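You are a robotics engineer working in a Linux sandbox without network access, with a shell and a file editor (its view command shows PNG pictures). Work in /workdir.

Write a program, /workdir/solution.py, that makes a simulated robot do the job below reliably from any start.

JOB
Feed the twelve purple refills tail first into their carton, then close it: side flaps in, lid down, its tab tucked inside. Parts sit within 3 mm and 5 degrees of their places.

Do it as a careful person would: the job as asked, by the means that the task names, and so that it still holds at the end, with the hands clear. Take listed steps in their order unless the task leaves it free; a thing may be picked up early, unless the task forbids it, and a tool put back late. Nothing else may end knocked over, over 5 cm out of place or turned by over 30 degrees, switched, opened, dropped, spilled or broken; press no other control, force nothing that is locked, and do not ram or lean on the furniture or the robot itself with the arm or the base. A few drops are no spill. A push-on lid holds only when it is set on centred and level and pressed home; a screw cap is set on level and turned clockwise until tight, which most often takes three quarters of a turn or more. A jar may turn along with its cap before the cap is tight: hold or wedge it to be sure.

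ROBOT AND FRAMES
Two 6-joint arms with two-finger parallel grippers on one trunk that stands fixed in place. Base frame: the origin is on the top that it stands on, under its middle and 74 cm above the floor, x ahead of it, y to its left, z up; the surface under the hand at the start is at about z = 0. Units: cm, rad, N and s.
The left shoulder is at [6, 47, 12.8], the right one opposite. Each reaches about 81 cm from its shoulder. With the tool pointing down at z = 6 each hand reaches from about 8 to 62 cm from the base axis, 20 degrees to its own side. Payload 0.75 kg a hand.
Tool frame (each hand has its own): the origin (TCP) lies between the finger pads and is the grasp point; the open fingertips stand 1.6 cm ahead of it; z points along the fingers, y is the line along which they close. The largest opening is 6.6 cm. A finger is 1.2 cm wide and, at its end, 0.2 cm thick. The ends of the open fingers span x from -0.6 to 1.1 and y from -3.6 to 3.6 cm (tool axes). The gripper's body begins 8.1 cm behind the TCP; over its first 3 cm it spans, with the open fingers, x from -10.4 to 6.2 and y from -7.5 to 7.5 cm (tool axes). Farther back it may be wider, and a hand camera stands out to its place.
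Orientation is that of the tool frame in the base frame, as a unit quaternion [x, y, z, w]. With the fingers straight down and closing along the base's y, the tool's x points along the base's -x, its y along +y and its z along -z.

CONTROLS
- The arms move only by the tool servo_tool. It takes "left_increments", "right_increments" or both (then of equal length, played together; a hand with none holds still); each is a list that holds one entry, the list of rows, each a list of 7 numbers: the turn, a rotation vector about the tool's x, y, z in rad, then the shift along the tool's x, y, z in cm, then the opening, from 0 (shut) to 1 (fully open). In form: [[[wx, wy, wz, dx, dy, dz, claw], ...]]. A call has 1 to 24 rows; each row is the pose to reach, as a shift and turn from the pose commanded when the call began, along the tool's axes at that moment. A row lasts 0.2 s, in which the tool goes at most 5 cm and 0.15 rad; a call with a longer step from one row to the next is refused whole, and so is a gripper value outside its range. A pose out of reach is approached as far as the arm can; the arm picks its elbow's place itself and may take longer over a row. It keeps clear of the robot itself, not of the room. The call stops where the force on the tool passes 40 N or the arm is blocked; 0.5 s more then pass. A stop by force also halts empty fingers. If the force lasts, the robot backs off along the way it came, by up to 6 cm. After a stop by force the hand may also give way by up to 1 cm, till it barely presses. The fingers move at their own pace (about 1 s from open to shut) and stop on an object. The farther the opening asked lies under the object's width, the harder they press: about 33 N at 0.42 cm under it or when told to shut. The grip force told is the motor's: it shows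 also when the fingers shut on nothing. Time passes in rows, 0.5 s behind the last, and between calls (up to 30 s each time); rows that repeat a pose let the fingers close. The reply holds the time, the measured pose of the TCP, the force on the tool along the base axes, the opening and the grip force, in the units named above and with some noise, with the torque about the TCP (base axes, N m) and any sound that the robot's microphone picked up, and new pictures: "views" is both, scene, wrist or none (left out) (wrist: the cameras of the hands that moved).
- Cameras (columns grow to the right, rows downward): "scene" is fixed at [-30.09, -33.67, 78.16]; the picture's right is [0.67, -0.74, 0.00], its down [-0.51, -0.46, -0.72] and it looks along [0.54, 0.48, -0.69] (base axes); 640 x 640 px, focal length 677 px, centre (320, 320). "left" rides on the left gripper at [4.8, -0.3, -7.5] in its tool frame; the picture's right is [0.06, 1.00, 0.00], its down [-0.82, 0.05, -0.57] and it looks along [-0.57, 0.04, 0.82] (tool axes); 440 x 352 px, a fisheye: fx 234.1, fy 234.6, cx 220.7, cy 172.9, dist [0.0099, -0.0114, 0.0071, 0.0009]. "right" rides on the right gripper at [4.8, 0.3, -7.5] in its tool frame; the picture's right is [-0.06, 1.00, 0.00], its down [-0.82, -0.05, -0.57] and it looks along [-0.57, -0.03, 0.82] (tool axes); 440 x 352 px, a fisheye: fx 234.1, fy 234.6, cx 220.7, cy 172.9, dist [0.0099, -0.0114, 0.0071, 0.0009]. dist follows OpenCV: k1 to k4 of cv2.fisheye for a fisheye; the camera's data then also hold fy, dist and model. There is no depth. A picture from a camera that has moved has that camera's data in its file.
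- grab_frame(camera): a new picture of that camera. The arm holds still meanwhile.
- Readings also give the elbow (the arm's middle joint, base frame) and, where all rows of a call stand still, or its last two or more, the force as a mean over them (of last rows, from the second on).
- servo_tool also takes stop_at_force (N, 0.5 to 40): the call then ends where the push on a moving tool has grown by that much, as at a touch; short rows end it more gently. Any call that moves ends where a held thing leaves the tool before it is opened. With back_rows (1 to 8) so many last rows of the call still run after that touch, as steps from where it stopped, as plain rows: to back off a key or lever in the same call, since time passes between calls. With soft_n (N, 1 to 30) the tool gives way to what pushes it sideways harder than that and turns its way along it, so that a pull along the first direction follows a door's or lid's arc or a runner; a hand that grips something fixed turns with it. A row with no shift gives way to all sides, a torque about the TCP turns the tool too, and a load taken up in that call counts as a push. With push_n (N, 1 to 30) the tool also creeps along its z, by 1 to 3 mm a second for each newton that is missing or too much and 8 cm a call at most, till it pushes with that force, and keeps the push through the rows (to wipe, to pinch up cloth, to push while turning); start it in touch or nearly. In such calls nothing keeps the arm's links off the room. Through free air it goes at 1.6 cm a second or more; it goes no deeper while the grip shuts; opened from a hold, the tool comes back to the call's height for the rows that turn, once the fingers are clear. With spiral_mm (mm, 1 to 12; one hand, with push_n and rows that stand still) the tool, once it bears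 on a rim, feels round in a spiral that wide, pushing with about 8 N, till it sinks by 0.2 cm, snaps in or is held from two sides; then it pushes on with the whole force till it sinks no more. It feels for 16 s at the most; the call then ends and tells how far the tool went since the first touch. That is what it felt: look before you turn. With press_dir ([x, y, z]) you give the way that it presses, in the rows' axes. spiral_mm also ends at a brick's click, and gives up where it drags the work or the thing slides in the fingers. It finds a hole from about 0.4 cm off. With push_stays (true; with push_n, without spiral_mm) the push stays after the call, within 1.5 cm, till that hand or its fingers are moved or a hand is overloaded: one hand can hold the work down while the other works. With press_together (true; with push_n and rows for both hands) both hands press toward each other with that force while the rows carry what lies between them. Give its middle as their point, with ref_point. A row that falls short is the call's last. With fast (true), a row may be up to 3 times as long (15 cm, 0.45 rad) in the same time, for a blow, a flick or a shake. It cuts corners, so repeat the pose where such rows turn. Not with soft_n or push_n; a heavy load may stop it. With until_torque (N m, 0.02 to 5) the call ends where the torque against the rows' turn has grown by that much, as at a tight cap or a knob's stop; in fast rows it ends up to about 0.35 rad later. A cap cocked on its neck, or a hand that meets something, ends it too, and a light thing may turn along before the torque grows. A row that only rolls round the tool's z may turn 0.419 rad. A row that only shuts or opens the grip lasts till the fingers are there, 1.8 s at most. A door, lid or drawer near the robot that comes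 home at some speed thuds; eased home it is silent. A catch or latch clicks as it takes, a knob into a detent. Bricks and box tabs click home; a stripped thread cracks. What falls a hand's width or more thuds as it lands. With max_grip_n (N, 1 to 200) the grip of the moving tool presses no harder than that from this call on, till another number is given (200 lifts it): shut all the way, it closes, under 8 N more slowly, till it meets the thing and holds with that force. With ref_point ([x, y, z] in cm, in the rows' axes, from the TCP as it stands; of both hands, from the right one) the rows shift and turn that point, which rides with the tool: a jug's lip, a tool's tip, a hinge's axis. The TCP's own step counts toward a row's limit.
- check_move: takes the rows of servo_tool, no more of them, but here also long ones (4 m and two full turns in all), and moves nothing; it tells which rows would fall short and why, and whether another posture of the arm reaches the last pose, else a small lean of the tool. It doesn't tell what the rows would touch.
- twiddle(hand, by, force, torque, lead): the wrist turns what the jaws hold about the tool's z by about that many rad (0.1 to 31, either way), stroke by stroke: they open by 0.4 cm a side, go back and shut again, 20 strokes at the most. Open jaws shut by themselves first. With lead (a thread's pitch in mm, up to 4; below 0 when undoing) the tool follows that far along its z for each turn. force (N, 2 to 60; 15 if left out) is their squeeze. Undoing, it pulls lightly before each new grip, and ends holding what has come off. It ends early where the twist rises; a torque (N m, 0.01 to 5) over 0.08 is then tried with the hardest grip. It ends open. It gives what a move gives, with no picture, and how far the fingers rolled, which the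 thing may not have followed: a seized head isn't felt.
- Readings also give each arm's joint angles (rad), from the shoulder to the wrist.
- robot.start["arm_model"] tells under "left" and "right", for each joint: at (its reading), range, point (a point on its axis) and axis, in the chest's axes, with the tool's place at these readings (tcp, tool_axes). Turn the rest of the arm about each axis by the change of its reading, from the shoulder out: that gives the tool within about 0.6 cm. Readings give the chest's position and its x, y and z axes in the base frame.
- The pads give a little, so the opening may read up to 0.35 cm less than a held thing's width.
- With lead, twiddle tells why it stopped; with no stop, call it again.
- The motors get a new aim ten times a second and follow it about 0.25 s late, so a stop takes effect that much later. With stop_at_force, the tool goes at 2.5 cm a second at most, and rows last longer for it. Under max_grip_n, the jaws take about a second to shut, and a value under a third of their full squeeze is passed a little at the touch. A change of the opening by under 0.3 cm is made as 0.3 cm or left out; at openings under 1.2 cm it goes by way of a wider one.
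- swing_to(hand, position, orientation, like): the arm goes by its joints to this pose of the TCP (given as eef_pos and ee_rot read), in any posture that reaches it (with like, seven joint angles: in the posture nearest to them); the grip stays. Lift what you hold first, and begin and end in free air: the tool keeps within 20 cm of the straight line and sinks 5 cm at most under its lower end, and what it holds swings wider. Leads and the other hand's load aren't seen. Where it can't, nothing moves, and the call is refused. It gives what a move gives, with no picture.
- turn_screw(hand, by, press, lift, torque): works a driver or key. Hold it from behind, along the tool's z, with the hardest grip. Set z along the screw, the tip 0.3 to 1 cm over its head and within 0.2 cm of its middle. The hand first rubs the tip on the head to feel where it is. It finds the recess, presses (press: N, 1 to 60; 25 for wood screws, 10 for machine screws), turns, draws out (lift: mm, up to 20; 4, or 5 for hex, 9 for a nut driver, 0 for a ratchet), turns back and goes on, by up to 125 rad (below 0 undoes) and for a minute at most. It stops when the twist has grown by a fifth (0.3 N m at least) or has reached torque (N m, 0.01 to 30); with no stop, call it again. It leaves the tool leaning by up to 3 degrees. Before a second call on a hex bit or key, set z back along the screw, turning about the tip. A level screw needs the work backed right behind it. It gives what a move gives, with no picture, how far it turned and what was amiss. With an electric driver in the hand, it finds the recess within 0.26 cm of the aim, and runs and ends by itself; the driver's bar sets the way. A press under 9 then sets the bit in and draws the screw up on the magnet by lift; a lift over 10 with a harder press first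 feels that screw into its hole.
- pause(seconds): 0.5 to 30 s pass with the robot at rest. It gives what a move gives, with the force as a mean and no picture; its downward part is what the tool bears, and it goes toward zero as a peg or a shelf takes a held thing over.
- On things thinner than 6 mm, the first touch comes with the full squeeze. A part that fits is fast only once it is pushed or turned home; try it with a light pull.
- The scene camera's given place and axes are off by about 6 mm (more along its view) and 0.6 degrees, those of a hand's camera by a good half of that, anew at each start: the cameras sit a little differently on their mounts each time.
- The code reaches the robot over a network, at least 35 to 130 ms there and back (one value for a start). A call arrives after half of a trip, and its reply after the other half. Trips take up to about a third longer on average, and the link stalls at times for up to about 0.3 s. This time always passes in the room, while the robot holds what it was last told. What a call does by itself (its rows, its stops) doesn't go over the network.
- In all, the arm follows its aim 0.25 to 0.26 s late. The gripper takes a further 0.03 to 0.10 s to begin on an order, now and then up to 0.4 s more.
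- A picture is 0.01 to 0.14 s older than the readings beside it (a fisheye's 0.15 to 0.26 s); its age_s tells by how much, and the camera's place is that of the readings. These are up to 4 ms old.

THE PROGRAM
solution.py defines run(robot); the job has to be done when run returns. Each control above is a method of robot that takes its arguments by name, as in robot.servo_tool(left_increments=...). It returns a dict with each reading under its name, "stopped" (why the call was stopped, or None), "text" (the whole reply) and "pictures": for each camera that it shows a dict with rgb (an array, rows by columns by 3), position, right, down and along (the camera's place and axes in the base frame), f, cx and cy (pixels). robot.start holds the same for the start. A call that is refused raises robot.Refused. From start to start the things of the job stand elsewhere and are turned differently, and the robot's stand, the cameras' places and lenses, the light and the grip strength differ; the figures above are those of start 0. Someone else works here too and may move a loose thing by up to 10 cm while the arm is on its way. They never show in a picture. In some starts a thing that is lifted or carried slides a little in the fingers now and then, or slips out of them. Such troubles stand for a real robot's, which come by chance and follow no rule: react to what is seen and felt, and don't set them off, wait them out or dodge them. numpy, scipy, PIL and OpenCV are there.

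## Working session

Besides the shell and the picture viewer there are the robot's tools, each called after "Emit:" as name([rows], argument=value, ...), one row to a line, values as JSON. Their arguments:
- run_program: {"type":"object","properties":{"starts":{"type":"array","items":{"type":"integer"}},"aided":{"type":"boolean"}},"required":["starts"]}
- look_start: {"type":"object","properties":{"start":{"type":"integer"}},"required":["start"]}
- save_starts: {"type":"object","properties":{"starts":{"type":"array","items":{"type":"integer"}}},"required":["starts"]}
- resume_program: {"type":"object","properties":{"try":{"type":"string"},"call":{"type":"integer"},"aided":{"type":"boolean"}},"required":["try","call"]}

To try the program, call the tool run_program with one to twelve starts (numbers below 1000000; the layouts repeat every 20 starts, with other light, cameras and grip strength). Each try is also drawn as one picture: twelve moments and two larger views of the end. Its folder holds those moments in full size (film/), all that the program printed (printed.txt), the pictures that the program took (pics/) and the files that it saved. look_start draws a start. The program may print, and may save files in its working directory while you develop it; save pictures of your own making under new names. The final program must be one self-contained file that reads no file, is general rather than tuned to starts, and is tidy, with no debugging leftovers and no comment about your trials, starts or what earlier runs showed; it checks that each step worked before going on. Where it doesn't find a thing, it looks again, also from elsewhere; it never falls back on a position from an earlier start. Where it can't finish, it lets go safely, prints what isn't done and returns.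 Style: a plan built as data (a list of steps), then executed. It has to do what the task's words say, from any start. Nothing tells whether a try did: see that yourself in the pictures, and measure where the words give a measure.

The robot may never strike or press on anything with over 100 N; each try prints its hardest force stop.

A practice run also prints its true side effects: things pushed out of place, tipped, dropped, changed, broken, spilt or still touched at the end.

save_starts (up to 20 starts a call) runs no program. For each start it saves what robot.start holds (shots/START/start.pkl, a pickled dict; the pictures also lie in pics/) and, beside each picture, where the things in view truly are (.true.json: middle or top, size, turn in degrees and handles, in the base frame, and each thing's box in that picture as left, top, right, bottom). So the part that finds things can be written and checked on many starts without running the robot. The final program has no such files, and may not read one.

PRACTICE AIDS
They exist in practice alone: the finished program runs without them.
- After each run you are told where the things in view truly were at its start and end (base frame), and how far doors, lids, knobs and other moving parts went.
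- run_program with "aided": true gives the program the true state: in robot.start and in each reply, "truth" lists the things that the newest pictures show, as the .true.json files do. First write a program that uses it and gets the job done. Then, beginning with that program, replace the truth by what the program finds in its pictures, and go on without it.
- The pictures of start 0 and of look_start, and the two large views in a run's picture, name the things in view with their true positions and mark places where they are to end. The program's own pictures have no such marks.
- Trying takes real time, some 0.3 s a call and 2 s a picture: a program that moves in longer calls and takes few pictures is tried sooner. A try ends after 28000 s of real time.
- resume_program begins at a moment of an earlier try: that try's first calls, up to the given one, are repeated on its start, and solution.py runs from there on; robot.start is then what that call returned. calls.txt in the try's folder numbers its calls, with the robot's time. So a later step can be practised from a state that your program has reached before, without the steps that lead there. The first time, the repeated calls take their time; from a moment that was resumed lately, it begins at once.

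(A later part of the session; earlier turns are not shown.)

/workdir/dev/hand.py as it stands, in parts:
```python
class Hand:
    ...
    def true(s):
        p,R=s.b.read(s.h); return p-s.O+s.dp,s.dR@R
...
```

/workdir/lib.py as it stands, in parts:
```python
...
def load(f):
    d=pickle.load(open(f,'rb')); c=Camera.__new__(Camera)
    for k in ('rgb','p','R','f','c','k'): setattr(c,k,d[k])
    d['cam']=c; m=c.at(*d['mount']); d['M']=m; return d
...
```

```bash
cd /workdir; ls start0 start0/pics shots/0 2>/dev/null; python3 - <<'E'
import json,glob
for f in sorted(glob.glob('shots/0/**/*.true.json',recursive=True))[:1]+sorted(glob.glob('pics/*scene*.true.json'))[:1]:
    d=json.load(open(f)); print(f)
    s=json.dumps(d)
    print(s[:3500])
E
ls runs | tail -20; cat fs.py
```

```text
shots/0:
pics
start.pkl

start0:
pics

start0/pics:
000_left.json
000_left.png
000_right.json
000_right.png
000_scene.json
000_scene.png
shots/0/pics/000_left.true.json
{"time_s": 0.0, "things": [{"name": "purple ink refill", "centre": [14.8, 14.0, 10.3], "size": [18.0, 2.7, 0.4], "yaw": 180.0, "tilt": 90, "foot_top_z": [1.3, 19.3], "box": [226, -69, 292, -26]}, {"name": "purple ink refill", "centre": [22.8, 14.0, 10.3], "size": [18.0, 2.7, 0.4], "yaw": 180.0, "tilt": 90, "foot_top_z": [1.3, 19.3], "box": [225, 24, 274, 37]}, {"name": "purple ink refill", "centre": [14.8, 18.5, 10.3], "size": [18.0, 2.7, 0.4], "yaw": 180.0, "tilt": 90, "foot_top_z": [1.3, 19.3], "box": [258, -65, 353, -11]}, {"name": "purple ink refill", "centre": [22.8, 18.5, 10.3], "size": [18.0, 2.7, 0.4], "yaw": 180.0, "tilt": 90, "foot_top_z": [1.3, 19.3], "box": [260, 26, 327, 47]}, {"name": "purple ink refill", "centre": [14.8, 23.0, 10.3], "size": [18.0, 2.7, 0.4], "yaw": 180.0, "tilt": 90, "foot_top_z": [1.3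, 19.3], "box": [289, -58, 401, 7]}, {"name": "purple ink refill", "centre": [22.8, 23.0, 10.3], "size": [18.0, 2.7, 0.4], "yaw": 180.0, "tilt": 90, "foot_top_z": [1.3, 19.3], "box": [293, 31, 370, 57]}, {"name": "purple ink refill", "centre": [14.8, -13.0, 10.3], "size": [18.0, 2.7, 0.4], "yaw": 180.0, "tilt": 90, "foot_top_z": [1.3, 19.3], "box": [-17, -32, 36, 15]}, {"name": "purple ink refill", "centre": [22.8, -13.0, 10.3], "size": [18.0, 2.7, 0.4], "yaw": 180.0, "tilt": 90, "foot_top_z": [1.3, 19.3], "box": [-27, 47, 35, 77]}, {"name": "purple ink refill", "centre": [14.8, -17.5, 10.3], "size": [18.0, 2.7, 0.4], "yaw": 180.0, "tilt": 90, "foot_top_z": [1.3, 19.3], "box": [-21, -19, 27, 24]}, {"name": "purple ink refill", "centre": [22.8, -17.5, 10.3], "size": [18.0, 2.7, 0.4], "yaw": 180.0, "tilt": 90, "foot_top_z": [1.3, 19.3], "box": [-38, 47, 33, 80]}, {"name": "purple ink refill", "centre": [14.8, -22.0, 10.3], "size": [18.0, 2.7, 0.4], "yaw": 180.0, "tilt": 90, "foot_top_z": [1.3, 19.3], "box": [-21, -5, 11, 24]}, {"name": "purple ink refill", "centre": [22.8, -22.0, 10.3], "size": [18.0, 2.7, 0.4], "yaw": 180.0, "tilt": 90, "foot_top_z": [1.3, 19.3], "box": [-37, 52, 13, 78]}, {"name": "purple ink carton tuck tab", "centre": [23.4, 0.5, 24.1], "handles": [[23.6, 0.5, 24.6]], "moves": "turns", "axis": [0.0, -1.0, 0.0], "pivot": [23.2, 0.5, 23.5], "now": 12.0, "shut_open": [100.0, 0.0], "box": [16, 51, 86, 83]}, {"name": "purple ink carton lid", "centre": [22.0, 0.5, 21.7], "handles": [[23.1, 0.5, 23.3]], "moves": "turns", "axis": [0.0, 1.0, 0.0], "pivot": [20.9, 0.5, 20.1], "now": 122.0, "shut_open": [0.0, 150.0], "box": [22, 9, 108, 72]}, {"name": "purple ink carton right flap", "centre": [19.0, -2.7, 21.0], "handles": [[18.8, -3.1, 21.7]], "moves": "turns",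 "axis": [1.0, 0.0, 0.0], "pivot": [18.8, -2.2, 20.1], "now": 118.0, "shut_open": [0.0, 140.0], "box": [-4, -33, 70, 52]}, {"name": "purple ink carton left flap", "centre": [19.0, 3.6, 21.1], "handles": [[18.8, 3.9, 21.7]], "moves": "turns", "axis": [-1.0, 0.0, 0.0], "pivot": [18.8, 3.2, 20.1], "now": 112.0, "shut_open": [0.0, 140.0], "box": [81, -45, 124, 23]}]}
057_start1384
057_start3013
058_start1021
058_start1384
058_start3013
059_start1021
059_start1626
059_start3013
060_start1021
061_start1021
062_start1021
063_start1021
064_start1384
065_start1384
066_start1384
067_start1021
067_start1384
068_start1021
069_start1021
070_start1021
import sys,json,numpy as np
def pack(j):
    O=np.array(j['O']); T=j['truth']; c=None; top=None
    for t in T:
        if t['name'].endswith('refill carton'): c=np.array(t['centre'])-O
        if t['name'].endswith('lid'): top=np.array(t['pivot'])-O-[2.1,0,0]
    R=[(*(np.array(t['centre'])-O),t['tilt'],(t['yaw']+360)%360-180) for t in T if t['name']=='purple ink refill' and abs(t['centre'][1]-O[1])<4]
    return c,top,sorted(R,key=lambda r:(r[1]>0,-r[0]))
def fmt(j):
    c,top,R=pack(j); f=lambda r:'%.1f,%.1f|%s%+d%s'%(r[0],abs(r[1]),'' if r[3]==90 else '%d'%r[3],r[4],'^%.1f'%(r[2]-10.5) if r[2]>10.7 else '')
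    return ('c%.1f,%.1f'%tuple(c[:2]) if c is not None else '')+(' t%.1f,%.1f'%tuple(top[:2]) if top is not None else '')+' L '+' '.join(f(r) for r in R if r[1]<0)+' R '+' '.join(f(r) for r in R if r[1]>=0)
if __name__=='__main__':
    mode=sys.argv[1]
    for d in sys.argv[2:]:
        J=[json.loads(l) for l in open(d+'/truth.txt')]; print(d[5:])
        if mode=='end': print(' ',fmt([j for j in J if j['tag']=='end'][-1]))
        else:
            rel={' '.join(l.split()[:3]):l.split(' ',3)[3].strip() for l in (open(d+'/release.txt') if __import__('os').path.exists(d+'/release.txt') else [])}
            for j in J:
                if j['tag'].startswith('held'):
                    if mode=='held': print('   held',rel.get(j['tag'][5:]),[('%.1f,%.1f,%.1f|%d%+d'%r) for r in pack(j)[2] if r[2]>11])
                else: print(' ',j['tag'].replace('feed refill ',''),fmt(j))
```

View /workdir/start0/pics/000_scene.png

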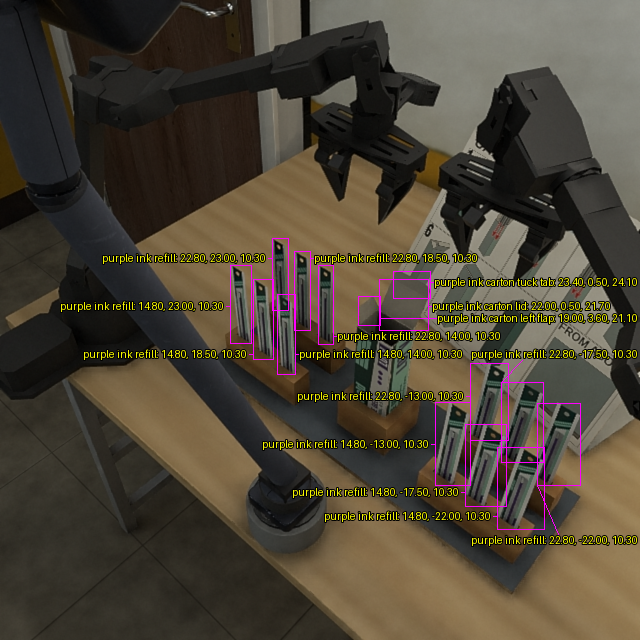

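```bash
cd /workdir; ls runs/*/truth.txt | awk -F/ '{print $2}' | tr '\n' ' '; echo; cat src/y_fill.py; cat src/e47.py
```

```text
049_start3013 049_start3136 050_start3013 052_start1021 052_start1384 052_start3013 053_start1021 054_start1021 054_start3013 055_start1021 056_start1021 057_start1021 057_start1384 057_start3013 058_start1021 058_start1384 058_start3013 059_start1021 059_start1626 059_start3013 060_start1021 061_start1021 062_start1021 063_start1021 064_start1384 065_start1384 066_start1384 067_start1021 067_start1384 

# ---- fill study hooks
import json
_let_go=let_go
def dump(tag):
    if D.truth: log('truth',json.dumps(dict(tag=tag,n=D.n,O=D.O.tolist(),truth=D.truth)))
def let_go(arm,*a,**k):
    arm.cell.picture(arm.name); p,R=arm.pose(); tail,up=arm.load.where() if arm.load else (p*0,p*0)
    log('release',D.step,arm.name[0],tail,np.degrees(up[:2])); dump('held '+D.step)
    _let_go(arm,*a,**k); dump(D.step)
def close_up(cell,attempt):
    arm=cell.arms['left']
    for y,z in ((-1,27),(0.5,24.5)):
        arm.move(steep(arm,-0.5,y,z+1.5),opening=5.3); arm.move(steep(arm,-0.5,y,z),speed=1); cell.call('pause',seconds=1)
        keep(arm,arm.look(),'fill'); dump('end')
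    arm.move(steep(arm,0,0,27),steep(arm,0,12,27))
def fill_only():
    PLAN[16:]=[Step('look',close_up,(),1)]
def fill_and_close():
    PLAN.insert(16,Step('look',close_up,(),1))
exec(open('/workdir/src/e35.py').read()) if False else None
GRASP=19.2; TWIST=0.0; SIDE=1.22; STAG=0.09
DEPTH=20.55-GRASP
def _pose(self, tail, lean=0.0):
    R = turn([0,0,-np.radians(TWIST)]) @ turn([0, np.radians(lean), 0]) @ axes([0, 0, 1], [0, 1, 0]) @ axes(self.up, self.arm.tilted(STEEP)[1]).T
    return np.asarray(tail, float) - R @ self.tail, R
Load.pose=_pose
def creep(self, load, goal, lean, within):
    used=[0,2,5]
    for i in range(16):
        tail,up = load.where()
        gap = np.r_[goal - tail[:2], 15*(np.radians(lean)-up[0])]
        log('creep',D.step,i,gap)
        if (abs(gap) < within).all():
            break
        J = self.jacobian(self.joints())[:, used]
        motion = self.cell.axes.T @ (J[:3] + np.cross(J[3:].T, self.reading()[1] @ load.tail).T)
        change = np.linalg.solve(np.vstack([motion[:2], 15*(self.cell.axes.T @ J[3:])[1]]), gap)
        change = np.where(abs(change) > [0.0007,0.001,0.002], np.clip(change, -np.array([.003,.003,.008]), [.003,.003,.008]), 0)
        if not change.any(): break
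        slack = self.slack.copy()
        slack[used] = np.where(change, DEAD_BAND[used] * np.sign(change), slack[used])
        step = J @ (change + 0.3 * (slack - self.slack)[used])
        self.play([(self.aim[0] + step[:3], turn(step[3:]) @ self.aim[1], slack)] * 2)
def lower(load, x, y, corner):
    arm = load.arm; height=corner-LENGTH+DEPTH; lean=1.8 if x>1.1 else 0.1
    mouth, low, out = load.where()[0][0], max(x - 0.45, -1.8), np.sign(y)
    middle = mouth + (low - mouth) * (0.5 if low < mouth else 0.3)
    arm.move(load.pose([mouth, 0.9 * out, 17]), load.pose([middle, 1.0 * out, 14]),
             load.pose([low, 1.05 * out, 8]), load.pose([low, 1.05 * out, height + 0.9], lean), speed=0.8)
    arm.locate()
    load.bring([low, 1.1 * out, height], [0.25, 0.2, 0.15], 3, 0.4, lean)
    arm.locate()
    creep(arm,load, [max(x - 0.25, -1.8), SIDE*out], lean, [.15,.1,.08])
    creep(arm,load, [x, SIDE*out], lean, [.05,.08,.08])
def _lg(arm, tight):
    arm.load = None
    arm.grip(0.8)
    p, R = arm.pose()
    arm.move((p + [0, 0, 2.5], R), speed=1)
    arm.move(steep(arm, 0, 0, 26), opening=5.3)
    arm.locate()
    arm.move(steep(arm, 0, 12, 27))
_let_go=_lg
_lg2=let_go
def let_go(arm,tight):
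    _lg2(arm,False)
    if any(t['name']=='purple ink refill' and t['tilt']>93 and abs(t['centre'][1]-D.O[1])<4 for t in D.truth): raise KeyboardInterrupt
_run2=run
def run(robot):
    try: _run2(robot)
    except KeyboardInterrupt: print('toppled forward at',D.step)
X=lambda n:[1.38,.84,.28,-.28,-.85,-1.42][n//2]+STAG*(1-2*(n%2))
PLAN[4:16]=[Step(f"feed refill {n + 1}", feed, (("left","right")[n%2], max(-1.8,min(-0.2,X(n)-0.7)), X(n), [21,20.2,19.8,19.8,19.8,20.3][n//2]), 1) for n in range(12)]
def put_back(arm): pass
fill_only()
```

```bash
cd /workdir; cat src/z_dbg.py; cat src/y_ob.py; cat st.sh; cat ft.py
```

```text
# ---- development hooks
import pickle,sys,zlib,base64
np.set_printoptions(precision=2,suppress=True,linewidth=170)
class D: n=0; truth=None; O=None; cell=None; step=''; S=None; first=0; last=99; keep=False; trace=True
def log(name,*a): print(*a,file=open(name+'.txt','a'))
_call=Cell.call
def call(self,control,**a):
    r=_call(self,control,**a); D.n+=1; D.cell=self
    if D.O is None and self.robot.start.get('truth'):
        for t in self.robot.start['truth']:
            if t['name'].endswith('lid'): D.O=np.array([18.8,t['pivot'][1],0])
    if r.get('truth') and control=='grab_frame': D.truth=r['truth']
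    if r.get('stopped') and not ('tuck' in D.step and 'held thing' in r['stopped']): print(f'[{D.n}] STOP',D.step,r['stopped'][:70])
    extra=[l for l in r.get('text','').split('\n') if not l.startswith(('clock','left_','right_','chest','left joints','right joints'))]
    if extra and control!='grab_frame': log('extra',D.n,D.step,extra)
    return r
Cell.call=call
def keep(arm,cam,tag):
    pickle.dump(dict(rgb=cam.rgb,p=cam.p,R=cam.R,f=cam.f,c=cam.c,k=cam.k,arm=arm.name,pose=arm.pose(),mount=(arm.mount.p,arm.mount.R),truth=D.truth,O=D.O,slots=list(arm.cell.slots)),open(f'{D.n:04d}_{arm.name[0]}_{tag}.pkl','wb'))
_locate=Arm.locate
def locate(self):
    p0,R0=self.pose(); cam=_locate(self); p,R=self.pose()
    log('locate',f'[{D.n}] {self.name[0]} {D.step}','LOST' if cam is None else '',p,'jump',p-p0,np.degrees(turn_of(R@R0.T)).round(1))
    return cam
Arm.locate=locate
_above=view_from_above
def view_from_above(arm):
    cam=_above(arm); keep(arm,cam,'top'); log('close',D.n,'TOP %.1f'%lid_angle(cam),flap_shows(cam,1),flap_shows(cam,-1),parts()); return cam
def tips(a):
    p,R=a.pose(); c=R[:,1]*np.sign(R[0,1]); w=a.width()
    return 'F%s B%s w%.2f %.0fN'%((p+R@TIP-c*w/2)[[0,2]]-[0,RIM],(p+R@TIP+c*w/2)[[0,2]]-[0,RIM],w,a.cell.state[a.name+'_gripper_force']) if w>.3 else 'T%s'%((p+R@TIP)-[0,0,RIM])
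def parts():
    if not D.truth: return ''
    d={t['name'][18:]:t for t in D.truth if 'now' in t}
    return ' '.join('%s %g'%(k[:3],v['now']) for k,v in sorted(d.items()))+(' %s'%(np.array(d['lid']['pivot'])-D.O).round(1)[:2] if 'lid' in d else '')
def inside():
    if not D.truth: return ''
    T=[(*(t['centre']-D.O),t['tilt']) for t in D.truth if 'refill' in t['name'] and 'carton' not in t['name'] and abs(t['centre'][1]-D.O[1])<4 and 'board' not in t['name']]
    return ' '.join('(%.1f %.1f|%g%s)'%(t[0],t[1],t[3],' HIGH%.1f'%t[2] if t[2]>10.7 else '') for t in sorted(T,key=lambda t:(t[1]>0,-t[0])))
_glide=Arm.glide
def glide(self,*a,**k):
    ok=_glide(self,*a,**k)
    if D.trace and D.O is not None: self.cell.picture('scene')
    log('close',D.n,self.name[0],sys._getframe(1).f_code.co_name,tips(self),parts()); return ok
Arm.glide=glide
_grip=Arm.grip
def grip(self,*a,**k):
    ok=_grip(self,*a,**k)
    if 'tuck' in D.step and sys._getframe(1).f_code.co_name=='sink_tab':
        if D.trace and D.O is not None: self.cell.picture('scene')
        log('close',D.n,self.name[0],'loosen',tips(self),parts())
    return ok
Arm.grip=grip
_settle=Arm.settle
def settle(self,*a,**k):
    _settle(self,*a,**k)
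    if 'tuck' in D.step and sys._getframe(1).f_code.co_name in('hold_lid','pinch_tab') and self.pose()[0][2]<23.5:
        if D.trace and D.O is not None: self.cell.picture('scene')
        log('close',D.n,self.name[0],'settled',tips(self),parts(),'est %.1f'%lid_under(self.cell.arms['right']))
Arm.settle=settle
_swing_of=swing_of
def swing_of(*a):
    r=_swing_of(*a); log('log',D.n,'swing',r if r is None else round(np.degrees(r),1)); return r
def held(load,tag):
    if not D.truth: return
    tail,up=load.where(); mid=tail+9*up
    T=[(np.array(t['centre'])-D.O,t['tilt']) for t in D.truth if t['name']=='purple ink refill']
    c,tilt=min(T,key=lambda t:np.linalg.norm(t[0]-mid))
    log('held',D.n,D.step,load.arm.name[0],tag,c-mid,tilt,'w %.2f %.0fN'%(load.arm.width(),load.arm.cell.state[load.arm.name+'_gripper_force']))
_inspect=Load.inspect
def inspect(self,view):
    held(self,'mouth'); return _inspect(self,view)
Load.inspect=inspect
_creep=Arm.creep
def creep(self,*a):
    if self.load: held(self.load,'low')
    return _creep(self,*a)
Arm.creep=creep
def state_of(cell,number):
    cam=lambda c:{k:v for k,v in c.__dict__.items() if k!='rgb'}
    d=dict(cell=dict({k:v for k,v in cell.__dict__.items() if k not in('robot','state','arms')},view=cam(cell.view)),O=D.O,n=D.n,number=number,arms={h:dict({k:v for k,v in a.__dict__.items() if k not in('cell','mount','offsets','given','brightest')},
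        mount=cam(a.mount),offsets=(a.offsets.seen,a.offsets.firmness,a.offsets.pull)) for h,a in cell.arms.items()})
    print('STATE',D.n,repr(base64.b85encode(zlib.compress(pickle.dumps(d)))),file=open(f'state_{number}_{D.n}.txt','w'))
def restore(robot,S):
    S=pickle.loads(zlib.decompress(base64.b85decode(S)))
    def cam(d): m=Camera.__new__(Camera); m.__dict__.update(d); m.rgb=np.zeros((352,440,3),np.uint8); return m
    cell=Cell.__new__(Cell); cell.robot=robot; cell.state=dict(robot.start); cell.__dict__.update(S['cell']); cell.view=cam(cell.view); cell.arms={}
    if 'left_eef_pos' not in robot.start: cell.state.update(robot.pause(seconds=.5))
    D.n=S['n']; D.O=S['O']; D.first=S['number']
    for h,s in S['arms'].items():
        a=Arm.__new__(Arm); a.cell=cell; s=dict(s); a.mount=cam(s.pop('mount')); a.offsets=o=Offsets(); o.seen,o.firmness,o.pull=s.pop('offsets'); a.__dict__.update(s); cell.arms[h]=a
        firm=block_diag(*o.firmness); inv=np.linalg.inv(np.eye(len(firm))+firm@o.kernel(o.seen,o.seen)); o.weights,o.gain=inv@np.concatenate(o.pull),inv@firm
    return cell
_carry=carry_out
def carry_out(cell,step):
    number=PLAN.index(step)+D.first; D.step=step.words
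    if number in (4,16,19): state_of(cell,number)
    ok=_carry(cell,step)
    if 4<=number: log('log',D.n,step.words,inside())
    return ok
_run=run
def run(robot):
    global Cell
    if D.S:
        cell=restore(robot,D.S); Cell=lambda robot:cell; del PLAN[:D.first]
    _run(robot); print(parts())
_enter=enter
def enter(load,x,y):
    _move=Arm.move; zs=[]
    def move(self,*a,**k): _move(self,*a,**k); zs.append(round(load.where()[0][2],1))
    Arm.move=move
    try: _enter(load,x,y)
    finally: Arm.move=_move; log('carry',D.step,load.arm.name[0],*zs)

# ---- closure study hooks
D.trace=False
def packline():
    T=[(*(np.array(t['centre'])-D.O),t['tilt']) for t in D.truth if t['name']=='purple ink refill']
    S=sorted([r for r in T if abs(r[1])<4],key=lambda r:r[0])
    return ''.join('U' if r[3]==90 else 'f' if r[3]>90 else '\\' if r[3]==89 else 'b' for r in S)
def ob(arm,tag,cams=None):
    T={}
    for c in cams or (arm.name,):
        arm.cell.picture(c)
        for t in D.truth: T[t['name'],tuple(t['centre'])]=t
    D.truth=list(T.values()); dump(tag)
    log('ob',D.n,tag,tips(arm),'|',parts(),packline(),'f',np.array(arm.cell.state[arm.name+'_wrist_force']).round(0))
def edge(arm,x,y,h,opening=0.0,roll=0,tilt=70): return fingertip(arm,arm.tilted(tilt,roll),x,y,h,opening)
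HAND=[((-5.5,-10,15),(5.5,-2.7,21)),((-7.5,-30,14),(7.5,-7.5,27))]
def withdraw(arm): pass
def resumed(): return pickle.loads(zlib.decompress(base64.b85decode(D.S)))['number'] if D.S else 0
_ob=ob
def ob(arm,tag,cams=None):
    o=arm.cell.arms['right' if arm.side>0 else 'left']; _ob(arm,tag+' o%s'%o.pose()[0],cams)
def rows():
    T=[(*(np.array(t['centre'])-D.O),t['tilt']) for t in D.truth if t['name']=='purple ink refill']
    S=sorted([r for r in T if abs(r[1])<4],key=lambda r:(r[1]>0,-r[0]))
    ch=lambda t:'U' if t==90 else 'f' if t>90 else str(90-t)
    return ''.join(ch(r[3]) for r in S if r[1]<=0)+' '+''.join(ch(r[3]) for r in S if r[1]>0)
def peek(cell,tag,cam='left',wait=1.0):
    if wait: cell.call('pause',seconds=wait)
    cell.picture(cam); dump(tag); return rows()
#!/bin/sh
# st.sh run stepnumber -> src/s_state.py ; prints the call number
f=$(ls /workdir/runs/$1/state_$2_*.txt); echo $f
sed 's/^STATE [0-9]* /D.S=/' $f > /workdir/src/s_state.py
import sys,json,numpy as np
from fs import pack
def tails(j):
    c,top,R=pack(j); f=lambda r:'%.2f'%(r[0]-9*np.sin(np.radians(90-r[3])))
    return 'L '+' '.join(f(r) for r in R if r[1]<0)+'  R '+' '.join(f(r) for r in R if r[1]>=0)
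if __name__=='__main__':
    for d in sys.argv[2:]:
        J=[json.loads(l) for l in open(d+'/truth.txt')]
        for j in [j for j in J if j['tag'].startswith(sys.argv[1])]: print(d[5:],j['tag'],tails(j))
```

```bash
cd /workdir; python3 fs.py steps runs/049_start3013 runs/049_start3136; cat runs/049_start3136/release.txt
```

```text
049_start3013
  1  t-0.0,-0.1 L 1.7,0.8|86+0 R 
  2  t-0.0,0.1 L 1.7,0.6|86+0 R 1.3,1.1|86-10
  3  t-0.0,0.1 L 1.7,0.6|86+0 R 1.4,1.1|86-8 0.9,1.1|86-8
  4  t-0.0,-0.1 L 1.8,0.8|88-2 0.8,1.3|88+4 R 1.5,1.1|88-2 1.0,1.1|88+2
  5  t-0.0,-0.1 L 1.8,0.8|88-2 0.8,1.3|88+4 0.3,1.0|87+5 R 1.5,1.1|88-2 1.0,1.1|88+2
  6  t-0.0,0.1 L 1.9,0.6|88-3 0.9,1.1|87+4 0.4,0.9|87+5 R 1.5,1.2|88-2 1.1,1.2|88+2 0.0,1.3|87-4
  7  t-0.0,0.1 L 1.9,0.6|88-2 0.9,1.1|87+4 0.4,0.9|87+4 R 1.5,1.2|88-2 1.1,1.2|88+2 0.1,1.3|87-3 -0.4,1.3|87-6
  8  t-0.0,-0.1 L 1.9,0.8|88-3 1.0,1.3|88+2 0.4,1.1|88-6 -0.4,1.0|86+13 R 1.6,1.1|88-1 1.1,1.1|88+5 0.2,1.2|87+0 -0.4,1.2|87+7
  9  t-0.0,-0.1 L 1.9,0.8|88-4 1.0,1.3|88+1 0.5,1.1|88-6 -0.2,1.1|87+10 -0.8,1.1|87+2 R 1.6,1.1|88-1 1.1,1.1|88+7 0.3,1.2|87+0 -0.4,1.2|87+6
  10  t-0.1,0.0 L 1.8,0.7|89-6 0.9,1.2|88+0 0.4,1.0|88-7 -0.3,1.0|88+10 -0.9,1.0|88-4 R 1.5,1.2|88+0 1.0,1.2|88+8 0.2,1.3|88+0 -0.4,1.3|88+6 -1.2,1.3|87-5
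  11  t-0.1,0.1 L 1.8,0.6|89-6 0.9,1.2|88+1 0.4,0.9|88-6 -0.3,1.0|88+10 -0.9,1.0|88-4 R 1.5,1.3|88+0 1.0,1.3|88+8 0.2,1.3|88+0 -0.5,1.3|88+6 -1.2,1.3|87-2 -1.6,1.3|87-2
  12  t-0.1,0.0 L 1.9,0.7|89-8 1.0,1.3|89+1 0.5,1.1|89-7 -0.2,1.2|88+7 -0.8,1.2|88-9 -1.6,1.3|87+2 R 1.6,1.2|89+1 1.0,1.2|89+11 0.3,1.2|88+1 -0.3,1.2|88+6 -1.0,1.2|88+0 -1.5,1.1|88+11
  end  t-0.1,0.0 L 1.9,0.7|89-8 1.0,1.3|89+1 0.5,1.1|89-7 -0.2,1.2|88+7 -0.8,1.2|88-9 -1.6,1.3|87+2 R 1.6,1.2|89+1 1.0,1.2|89+11 0.3,1.2|88+1 -0.3,1.2|88+6 -1.0,1.2|88+0 -1.5,1.1|88+11
  end  t-0.1,0.0 L 1.9,0.7|89-8 1.0,1.3|89+1 0.5,1.1|89-7 -0.2,1.2|88+7 -0.8,1.2|88-9 -1.6,1.3|87+2 R 1.6,1.2|89+1 1.0,1.2|89+11 0.3,1.2|88+1 -0.3,1.2|88+6 -1.0,1.2|88+0 -1.5,1.1|88+11
049_start3136
  1  t-0.1,0.0 L 1.2,1.3|+178 R 
  2  t-0.0,0.1 L 1.8,1.2|87+0 R 1.4,0.6|87+0
  3  t-0.0,0.1 L 1.8,1.2|87-1 R 1.4,0.6|87+0 0.9,1.3|87-2
  4  t-0.0,0.1 L 1.8,1.2|87-1 0.7,1.0|86+10 R 1.4,0.6|87+0 0.9,1.3|87+2
  5  t-0.1,-0.1 L 1.8,1.3|87-1 0.8,1.1|87+7 0.3,1.3|87+6 R 1.4,0.4|87-1 0.9,1.1|87+2
  6  t-0.0,0.1 L 1.8,1.2|88-2 0.9,1.0|88+8 0.4,1.2|88-1 R 1.5,0.6|88-2 1.0,1.3|88+6 0.2,1.2|86-14
  7  t-0.0,0.1 L 1.8,1.2|88-2 0.9,1.0|88+8 0.4,1.2|88-1 R 1.5,0.6|88-2 1.0,1.3|88+6 0.2,1.2|87-10 -0.2,1.3|87-6
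  8  t-0.0,-0.1 L 1.9,1.3|88-2 1.0,1.2|87+8 0.4,1.3|87-1 -0.4,1.2|86+5 R 1.5,0.5|88-2 1.0,1.2|88+6 0.3,1.1|87-7 -0.3,1.2|87+3
  9  t-0.0,-0.1 L 1.9,1.3|88-2 1.0,1.2|87+9 0.4,1.3|87-1 -0.4,1.2|86+5 -0.9,1.2|86+11 R 1.5,0.5|88-2 1.0,1.2|88+6 0.3,1.1|87-7 -0.3,1.2|87+3
  10  t-0.0,0.0 L 1.8,1.3|88-2 1.0,1.1|87+7 0.4,1.2|87-2 -0.3,1.2|87+6 -0.8,1.2|87-2 R 1.5,0.5|88-4 1.0,1.2|88+4 0.4,1.2|87-8 -0.3,1.3|87+3 -1.0,1.2|86-5
  11  t-0.1,0.1 L 1.8,1.2|88-1 0.9,1.0|87+9 0.3,1.2|87+0 -0.3,1.1|87+7 -0.9,1.2|87+0 R 1.4,0.6|88-3 0.9,1.3|88+5 0.3,1.3|87-7 -0.4,1.3|87+3 -1.0,1.2|87-4 -1.5,1.3|87+0
  12  t-0.1,0.1 L 1.8,1.2|88-1 1.0,1.0|87+9 0.4,1.2|87+0 -0.3,1.1|87+7 -0.9,1.2|87-1 -1.5,1.1|86+6 R 1.5,0.6|88-6 1.0,1.3|88+3 0.3,1.3|87-7 -0.3,1.3|87+1 -0.9,1.3|87-6 -1.5,1.3|87+2
  end  t-0.1,0.1 L 1.8,1.2|88-1 1.0,1.0|87+9 0.4,1.2|87+0 -0.3,1.1|87+7 -0.9,1.2|87-1 -1.5,1.1|86+6 R 1.5,0.6|88-6 1.0,1.3|88+3 0.3,1.3|87-7 -0.3,1.3|87+1 -0.9,1.3|87-6 -1.5,1.3|87+2
  end  t-0.1,0.1 L 1.8,1.2|88-1 1.0,1.0|87+9 0.4,1.2|87+0 -0.3,1.1|87+7 -0.9,1.2|87-1 -1.5,1.1|86+6 R 1.5,0.6|88-6 1.0,1.3|88+3 0.3,1.3|87-7 -0.3,1.3|87+1 -0.9,1.3|87-6 -1.5,1.3|87+2
feed refill 1 l [ 0.99 -1.22  5.6 ] [2.14 0.2 ]
feed refill 2 r [0.89 1.24 5.68] [ 2.02 -0.16]
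feed refill 3 r [0.55 1.19 5.31] [ 2.19 -0.06]
feed refill 4 l [ 0.38 -1.15  5.59] [2.06 0.25]
feed refill 5 l [-0.   -1.28  5.03] [2.36 0.26]
feed refill 6 r [-0.22  1.24  4.93] [ 1.86 -0.13]
feed refill 7 r [-0.57  1.21  5.22] [ 2.26 -0.08]
feed refill 8 l [-0.86 -1.22  5.09] [2.22 0.22]
feed refill 9 l [-1.21 -1.28  5.37] [2.23 0.23]
feed refill 10 r [-1.46  1.17  4.95] [ 2.5  -0.01]
feed refill 11 r [-1.84  1.18  5.17] [ 2.29 -0.19]
feed refill 12 l [-2.07 -1.2   5.09] [2.45 0.41]
```

```bash
cd /workdir; python3 fs.py steps runs/059_start1021 runs/067_start1021; python3 fs.py held runs/059_start1021 | grep held
```

```text
059_start1021
  down  t-0.0,0.0 L 1.0,1.0|88+17^4.4 R 
  bring  t-0.0,0.0 L 1.4,1.2|89-5^3.1 R 
  creep  t-0.0,-0.1 L 1.4,1.4|89-5^3.4 R 
  1  t-0.0,-0.1 L 1.9,1.3|88-1 R 
  down  t-0.0,-0.1 L 1.9,1.3|88-1 R 0.7,0.9|89-12^4.2
  bring  t-0.0,0.0 L 1.9,1.2|88+0 R 1.0,1.3|89-16^3.2
  creep  t-0.0,0.1 L 2.0,1.1|88+0 R 1.2,1.3|89-21^3.2
  2  t-0.0,0.1 L 2.0,1.1|88+0 R 1.6,1.2|89-1
  down  t-0.0,0.1 L 2.0,1.1|88+0 0.3,1.0|+54^3.1 R 1.6,1.2|89-1
  bring  t-0.0,0.1 L 2.0,1.1|88+0 0.7,1.0|-87^2.1 R 1.6,1.2|89-1
  creep  t-0.0,-0.1 L 2.0,1.3|88-8 0.7,1.4|-39^2.3 R 1.7,1.0|88-8
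  3  t-0.0,-0.1 L 2.0,1.3|89-2 1.2,1.3|-178 R 1.7,1.1|89+0
  down  t-0.0,-0.1 L 2.0,1.3|89-2 1.2,1.3|-8 R 1.7,1.1|89+0 0.0,0.9|-74^3.2
  bring  t-0.0,-0.1 L 2.0,1.3|89-2 1.2,1.3|-6 R 1.7,1.1|89+0 0.3,1.2|89-14^2.1
  creep  t-0.0,0.0 L 2.0,1.2|89-2 1.2,1.2|+168 R 1.7,1.2|89-1 0.5,1.3|-33^2.1
  4  t-0.0,0.1 L 2.0,1.1|89-2 1.2,1.1|+0 R 1.7,1.2|89+0 0.8,1.3|+178
  down  t-0.0,0.1 L 2.0,1.1|89-2 1.2,1.1|+0 -0.2,0.8|+37^2.7 R 1.7,1.2|89+0 0.8,1.3|-1
  bring  t-0.0,0.0 L 2.0,1.2|89-1 1.2,1.2|+1 0.0,1.2|+34^1.5 R 1.7,1.1|89+0 0.8,1.2|-1
  creep  t-0.0,0.0 L 2.0,1.2|89-1 1.2,1.2|+1 0.0,1.2|+34^1.5 R 1.7,1.1|89+0 0.8,1.2|-1
  5  t-0.0,0.0 L 2.0,1.2|89-2 1.4,1.2|88+1 0.4,1.0|-177 R 1.7,1.1|89+0 1.1,1.2|88-1
  down  t-0.0,0.0 L 2.0,1.2|89-2 1.4,1.2|88+1 0.4,1.0|-4 R 1.7,1.1|89+0 1.1,1.2|88-1 -0.7,0.7|89-23^2.6
  bring  t-0.0,0.1 L 2.0,1.1|89-3 1.4,1.2|88+0 0.8,0.9|88+1 R 1.8,1.2|89+0 1.2,1.3|88-1 -0.3,1.3|-75^1.6
  creep  t-0.0,0.1 L 2.0,1.1|89-3 1.4,1.2|88+1 0.8,0.9|88+1 R 1.8,1.2|89+0 1.2,1.3|88-1 -0.1,1.2|-81^1.6
  6  t-0.0,0.1 L 2.0,1.1|89-3 1.4,1.2|89+0 0.8,0.9|88+1 R 1.8,1.2|89+0 1.2,1.3|88-1 0.5,1.0|87-6
  down  t-0.0,0.1 L 2.0,1.1|89-3 1.4,1.2|89+0 0.8,0.9|88+1 -0.8,0.9|+131^2.7 R 1.8,1.2|89+0 1.2,1.3|88-1 0.5,1.0|87-6
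  bring  t-0.0,-0.1 L 2.0,1.3|89-3 1.5,1.3|88+0 0.9,1.0|88+1 -0.7,1.4|-1^1.8 R 1.7,1.0|89+0 1.2,1.1|88-2 0.5,0.8|87-7
  creep  t-0.0,-0.1 L 2.0,1.3|89-3 1.5,1.3|88+0 0.9,1.0|88+1 -0.5,1.2|-36^1.7 R 1.7,1.1|89+0 1.2,1.1|88-2 0.5,0.8|87-7
  7  t-0.0,-0.1 L 2.0,1.3|89-4 1.5,1.3|89+0 0.9,1.1|88+0 -0.1,1.2|+0 R 1.8,1.1|89+1 1.2,1.2|88+0 0.5,0.8|88-2
  down  t-0.0,-0.1 L 2.0,1.3|89-4 1.5,1.3|89+0 0.9,1.1|88+0 -0.1,1.2|-5 R 1.8,1.1|89+1 1.3,1.2|88+0 0.5,0.8|88-2 -1.0,0.8|-72^2.6
  bring  t-0.0,-0.1 L 2.0,1.3|89-4 1.5,1.3|89+0 0.9,1.1|88+0 -0.1,1.2|-5 R 1.8,1.1|89+1 1.3,1.2|88+0 0.5,0.8|88-2 -1.0,1.0|89+26^1.5
  creep  t-0.0,0.0 L 2.0,1.2|89-5 1.4,1.3|89-1 0.9,1.0|88-1 -0.2,1.1|-179 R 1.8,1.1|89+1 1.2,1.2|88-1 0.5,0.9|88-3 -0.7,1.3|-3^1.6
  8  t-0.0,0.1 L 2.0,1.1|89-4 1.5,1.2|89+0 0.9,0.9|88+0 -0.2,1.0|-179 R 1.8,1.2|89+1 1.3,1.3|88+0 0.6,1.0|88-2 -0.5,1.3|91+177
  down  t-0.0,0.1 L 2.0,1.1|89-4 1.5,1.2|89-1 0.9,0.9|88+0 -0.1,1.0|+5 -1.5,0.9|+84^2.7 R 1.8,1.2|89+1 1.3,1.3|88+0 0.6,1.0|88-2 -0.5,1.3|91+175
  bring  t-0.0,0.0 L 2.0,1.2|89-4 1.5,1.3|89+0 0.9,1.0|88+0 -0.1,1.1|-135 -1.4,1.2|+69^1.5 R 1.7,1.2|89+1 1.2,1.3|88+0 0.5,0.9|88-2 -0.4,1.2|-10
  creep  t-0.0,-0.1 L 2.0,1.3|89-4 1.5,1.4|89-1 0.9,1.1|88+0 -0.1,1.2|+1 -1.2,1.3|+50^1.6 R 1.8,1.1|89+1 1.3,1.2|88+0 0.6,0.8|88-2 -0.4,1.2|-4
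  9  t-0.0,-0.1 L 2.0,1.3|89-5 1.5,1.4|89+0 0.9,1.1|88-1 0.1,1.2|89-2 -0.7,1.2|+1 R 1.8,1.1|89+2 1.3,1.2|88+0 0.5,0.8|88-2 -0.1,1.2|88-5
  down  t-0.0,-0.1 L 2.0,1.3|89-5 1.5,1.4|89+0 0.9,1.1|88+0 0.1,1.2|88-2 -0.7,1.2|-5 R 1.8,1.1|89+1 1.3,1.2|88+0 0.6,0.8|88-2 -0.1,1.2|88-5 -1.8,0.8|-25^2.6
  bring  t-0.0,-0.1 L 2.0,1.3|89-4 1.5,1.3|89+0 0.9,1.1|88+0 0.1,1.2|88-2 -0.7,1.2|+29 R 1.8,1.1|89+2 1.3,1.2|88+0 0.6,0.8|88-2 -0.1,1.2|88-4 -1.6,1.2|89-21^1.5
  creep  t-0.0,-0.1 L 2.0,1.3|89-5 1.5,1.3|89-1 0.9,1.0|88-1 0.1,1.1|88-3 -0.8,1.2|+15 R 1.8,1.1|89+1 1.3,1.2|88+0 0.6,0.9|88-2 -0.1,1.2|88-5 -1.4,1.2|-44^1.5
  10  t-0.0,0.0 L 2.0,1.2|89-5 1.4,1.2|89-1 0.9,1.0|88-1 0.1,1.1|88-3 -0.8,1.1|+0 R 1.8,1.2|89+1 1.3,1.3|88-1 0.5,1.0|88-2 -0.1,1.3|88-5 -1.2,1.3|+179
  down  t-0.0,0.0 L 2.0,1.2|89-5 1.4,1.2|89-1 0.9,1.0|88-1 0.1,1.1|88-3 -0.8,1.1|+0 -1.9,0.9|+66^3.1 R 1.8,1.2|89+1 1.3,1.3|88-1 0.5,1.0|88-2 -0.1,1.3|88-5 -1.2,1.3|-1
  bring  t-0.0,0.0 L 2.0,1.2|89-6 1.4,1.2|89-2 0.9,1.0|88-1 0.1,1.1|88-3 -0.8,1.1|-25 -1.9,1.2|+39^2.1 R 1.8,1.2|89+0 1.3,1.3|88-1 0.5,1.0|88-3 -0.1,1.3|88-6 -1.2,1.3|-8
  creep  t-0.1,-0.1 L 2.0,1.3|89-4 1.4,1.3|89-1 0.9,1.1|88+0 0.1,1.2|88-2 -0.8,1.2|+1 -1.9,1.3|+44^2.1 R 1.7,1.1|89+2 1.2,1.2|88+0 0.5,0.9|88-1 -0.1,1.2|88-4 -1.3,1.2|+0
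  11  t-0.1,-0.1 L 2.0,1.3|89-4 1.4,1.3|89+0 0.9,1.1|88+0 0.1,1.2|88-2 -0.5,1.2|88+2 -1.1,1.2|87+4 R 1.7,1.1|89+2 1.2,1.2|88+1 0.5,0.9|88-1 -0.1,1.2|88-4 -0.8,1.2|87+1
  down  t-0.1,-0.1 L 2.0,1.3|89-4 1.4,1.3|89+0 0.9,1.1|88+0 0.1,1.2|88-2 -0.5,1.2|88+2 -1.1,1.2|87+4 R 1.7,1.1|89+2 1.2,1.2|88+1 0.5,0.9|88-1 -0.1,1.2|88-4 -0.8,1.2|87+1 -2.0,0.9|-78^3.2
  bring  t-0.1,0.0 L 1.9,1.2|+159 1.3,1.3|-2 0.7,1.0|+1 -0.1,1.1|+179 -0.7,1.2|+179 -1.4,1.3|91-180 R 1.7,1.1|+3 1.1,1.2|89+0 0.3,0.9|+0 -0.4,1.2|+174 -1.1,1.2|-178 -2.0,1.1|89-30^1.9
  creep  t-0.1,0.0 L 1.9,1.2|+172 1.3,1.2|-4 0.7,1.0|+0 -0.1,1.1|+177 -0.7,1.1|-180 -1.3,1.2|-179 R 1.7,1.2|+0 1.1,1.3|+0 0.4,1.0|+0 -0.3,1.3|+177 -1.1,1.3|-177 -2.0,1.3|-59^2.2
  12  t-0.1,0.0 L 1.9,1.2|-2 1.3,1.2|-4 0.7,1.0|-1 -0.1,1.1|+177 -0.7,1.1|-177 -1.3,1.2|-1 R 1.7,1.2|-16 1.1,1.3|+0 0.4,1.0|-1 -0.3,1.3|+178 -1.0,1.3|-175 -1.8,1.3|+179
  end  t-0.1,0.0 L 1.9,1.2|-2 1.3,1.2|-4 0.7,1.0|-1 -0.1,1.1|+177 -0.7,1.1|-177 -1.3,1.2|-1 R 1.7,1.2|-16 1.1,1.3|+0 0.4,1.0|-1 -0.3,1.3|+178 -1.0,1.3|-175 -1.8,1.3|+179
  end  t-0.1,0.0 L 1.9,1.2|-2 1.3,1.2|-4 0.7,1.0|-1 -0.1,1.1|+177 -0.7,1.1|-177 -1.3,1.2|-1 R 1.7,1.2|-16 1.1,1.3|+0 0.4,1.0|-1 -0.3,1.3|+178 -1.0,1.3|-175 -1.8,1.3|+179
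067_start1021
  1  t-0.1,-0.1 L 1.7,1.3|89+0 R 
  2  t-0.1,0.0 L 1.9,1.2|88+0 R 1.5,1.0|87-2
  3  t-0.1,-0.1 L 1.9,1.3|88+0 0.8,1.1|-175 R 1.6,0.9|88-1
  4  t-0.0,0.1 L 2.0,1.2|-1 1.2,1.1|-1 R 1.5,1.0|+2 0.8,1.2|-1
  5  t-0.0,-0.1 L 1.9,1.3|-6 1.2,1.3|-6 0.3,1.3|-173 R 1.6,0.9|-5 0.8,1.1|-12
  6  t-0.0,0.1 L 2.0,1.2|-2 1.3,1.1|-1 0.6,1.2|-179 R 1.6,1.0|+1 0.9,1.2|+0 0.2,1.1|+179
  7  t-0.0,0.0 L 2.0,1.3|-4 1.3,1.2|-4 0.6,1.3|-4 -0.2,1.3|-179 R 1.6,0.9|-4 0.9,1.1|-4 0.2,1.0|-4
  8  t-0.1,0.1 L 1.9,1.2|-3 1.2,1.1|+0 0.5,1.2|+0 -0.1,1.2|-3 R 1.5,1.0|+3 0.8,1.2|+1 0.2,1.1|-1 -0.4,1.3|-2
  9  t-0.0,-0.1 L 2.0,1.3|+178 1.4,1.3|-2 0.8,1.3|89-1 0.1,1.3|89-1 -0.7,1.3|-5 R 1.6,0.9|+5 1.0,1.1|89+4 0.4,1.0|89+1 -0.3,1.2|-1
  10  t-0.0,0.1 L 2.1,1.2|+175 1.4,1.1|-3 0.7,1.2|-2 0.0,1.2|-2 -0.6,1.1|+1 R 1.7,1.0|-1 1.0,1.2|+2 0.4,1.1|+0 -0.3,1.3|+0 -1.0,1.3|-2
  11  t-0.0,0.0 L 2.1,1.2|-17 1.4,1.2|-1 0.8,1.2|89+0 0.1,1.3|89+0 -0.4,1.2|88+2 -1.5,1.1|-178 R 1.7,1.0|+6 1.0,1.2|89+4 0.4,1.1|89+2 -0.2,1.3|89+1 -0.7,1.3|88+1
  12  t-0.0,0.1 L 2.0,1.2|+177 1.4,1.1|-2 0.8,1.2|89-1 0.1,1.2|89-1 -0.4,1.1|89+0 -1.0,1.0|88+1 R 1.7,1.0|+5 1.0,1.2|89+4 0.5,1.1|89+1 -0.1,1.3|89+0 -0.7,1.3|88+0 -1.7,1.2|+176
  end  t-0.0,0.1 L 2.0,1.2|+177 1.4,1.1|-2 0.8,1.2|89-1 0.1,1.2|89-1 -0.4,1.1|89+0 -1.0,1.0|88+1 R 1.7,1.0|+5 1.0,1.2|89+4 0.5,1.1|89+1 -0.1,1.3|89+0 -0.7,1.3|88+0 -1.7,1.2|+176
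  end  t-0.0,0.1 L 2.0,1.2|+177 1.4,1.1|-2 0.8,1.2|89-1 0.1,1.2|89-1 -0.4,1.1|89+0 -1.0,1.0|88+1 R 1.7,1.0|+5 1.0,1.2|89+4 0.5,1.1|89+1 -0.1,1.3|89+0 -0.7,1.3|88+0 -1.7,1.2|+176
   held l [ 1.66 -1.28  4.94] [0.63 0.05] ['1.8,-1.3,13.9|89-14']
   held r [1.43 1.08 4.63] [ 0.92 -0.12] ['1.5,1.1,13.6|89-10']
   held l [ 1.19 -1.15  3.86] [-0.08 -0.18] ['1.2,-1.3,12.8|90-75']
   held r [0.82 1.22 3.73] [ 0.11 -0.19] ['0.9,1.2,12.7|90-48']
   held l [ 0.49 -0.86  2.67] [ 0.33 -0.26] ['0.6,-1.0,11.7|90-37']
   held r [0.2  1.   3.09] [ 0.1  -0.17] ['0.3,1.0,12.0|90-62']
   held l [-0.08 -1.25  3.33] [-0.09  0.54] ['-0.1,-1.1,12.3|90+89']
   held r [-0.43  1.35  3.24] [ 0.59 -0.35] ['-0.3,1.3,12.2|89-21']
   held l [-0.64 -1.15  3.13] [0.04 0.16] ['-0.7,-1.2,12.1|90+50']
   held r [-1.06  1.31  3.22] [ 0.1  -0.33] ['-1.1,1.3,12.2|89-39']
   held l [-1.41 -1.13  3.51] [0.07 0.19] ['-1.4,-1.1,12.5|90+62']
   held r [-1.71  1.24  3.83] [-0.   -0.07] ['-1.7,1.2,12.8|90-50']
```

```bash
cd /workdir; cat tv.py; ls runs/049_start3136 runs/059_start1021 | head -60; cat src/e48.py
```

```text
exec(open('lib.py').read())
ims=[]
for f in sys.argv[1:]:
    d=load(f); c=d['cam']; im=ortho(c,[0,0,19.5],[0,-1,0],[-1,0,0],(-3,3),(-2.8,2.8),.0125).astype(float)
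    im=(255*np.clip(im/np.percentile(im,97),0,1)**.7).astype(np.uint8)
    for x in range(-2,3): r=int((2.8-x)/.0125); cv2.line(im,(0,r),(12,r),(255,255,0),1)
    ims.append(label(im,f[5:-4]))
grid(ims,min(4,len(ims)))
runs/049_start3136:
0436_l_fill.pkl
0440_l_fill.pkl
calls.txt
carry.txt
film
film.png
held.txt
locate.txt
log.txt
pics
printed.txt
release.txt
solution.py
state_16_432.txt
state_4_29.txt
truth.txt

runs/059_start1021:
0493_l_fill.pkl
0497_l_fill.pkl
calls.txt
carry.txt
creep.txt
film
film.png
held.txt
locate.txt
log.txt
pics
printed.txt
release.txt
solution.py
state_16_489.txt
state_4_27.txt
truth.txt
def tong(arm,x,y,z,tilt=55):
    R=arm.tilted(tilt); return np.array([x,y*arm.side,z])-R@TIP,R
def profile(R,x,edge,z,tilt=55):
    out=[]
    R.move(tong(R,x,edge+1.3,z,tilt),opening=1.6,speed=1); R.locate(); R.settle(tong(R,x,edge+1.0,z,tilt),.1,3)
    for d in np.arange(-.6,1.1,.08):
        R.move(tong(R,x,edge-d,z,tilt),speed=.5); p,Q=R.pose(); tip=p+Q@[.86,0,1.64]
        R.grip(0,6,max_grip_n=2); w=np.mean([R.width()]+[cell_pause(R) for _ in range(2)]); f=R.cell.state[R.name+'_gripper_force']
        R.grip(1.6,3); out.append((edge-tip[1]*R.side,w))
    log('thick','z %.1f x %.2f f %.1f'%(tip[2],tip[0],f),*['%.2f:%.2f'%o for o in sorted(out)])
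    R.move(tong(R,x,edge+1.3,z,tilt),speed=.5)
def cell_pause(R): R.cell.call('pause',seconds=.5); return R.width()
def gauge(cell,attempt):
    L,R=cell.arms.values()
    pick(L); load=L.load; here=load.where()[0]
    L.move(load.pose([*here[:2],CARRY])); L.move(load.pose([-4,1,CARRY+1])); L.locate(); load.bring([-4,1,CARRY+1],[.1,.1,.3],4,1); L.locate()
    tail,up=load.where(); log('thick','tail',tail,up)
    R.move(tong(R,-4,14,30,55),opening=1.6); R.locate()
    for h in (2,7,12):
        q=tail+h*up; profile(R,q[0],-q[1]+1.35,q[2])
PLAN[4:]=[Step('gauge',gauge,(),1)]
def put_back(arm): pass
```

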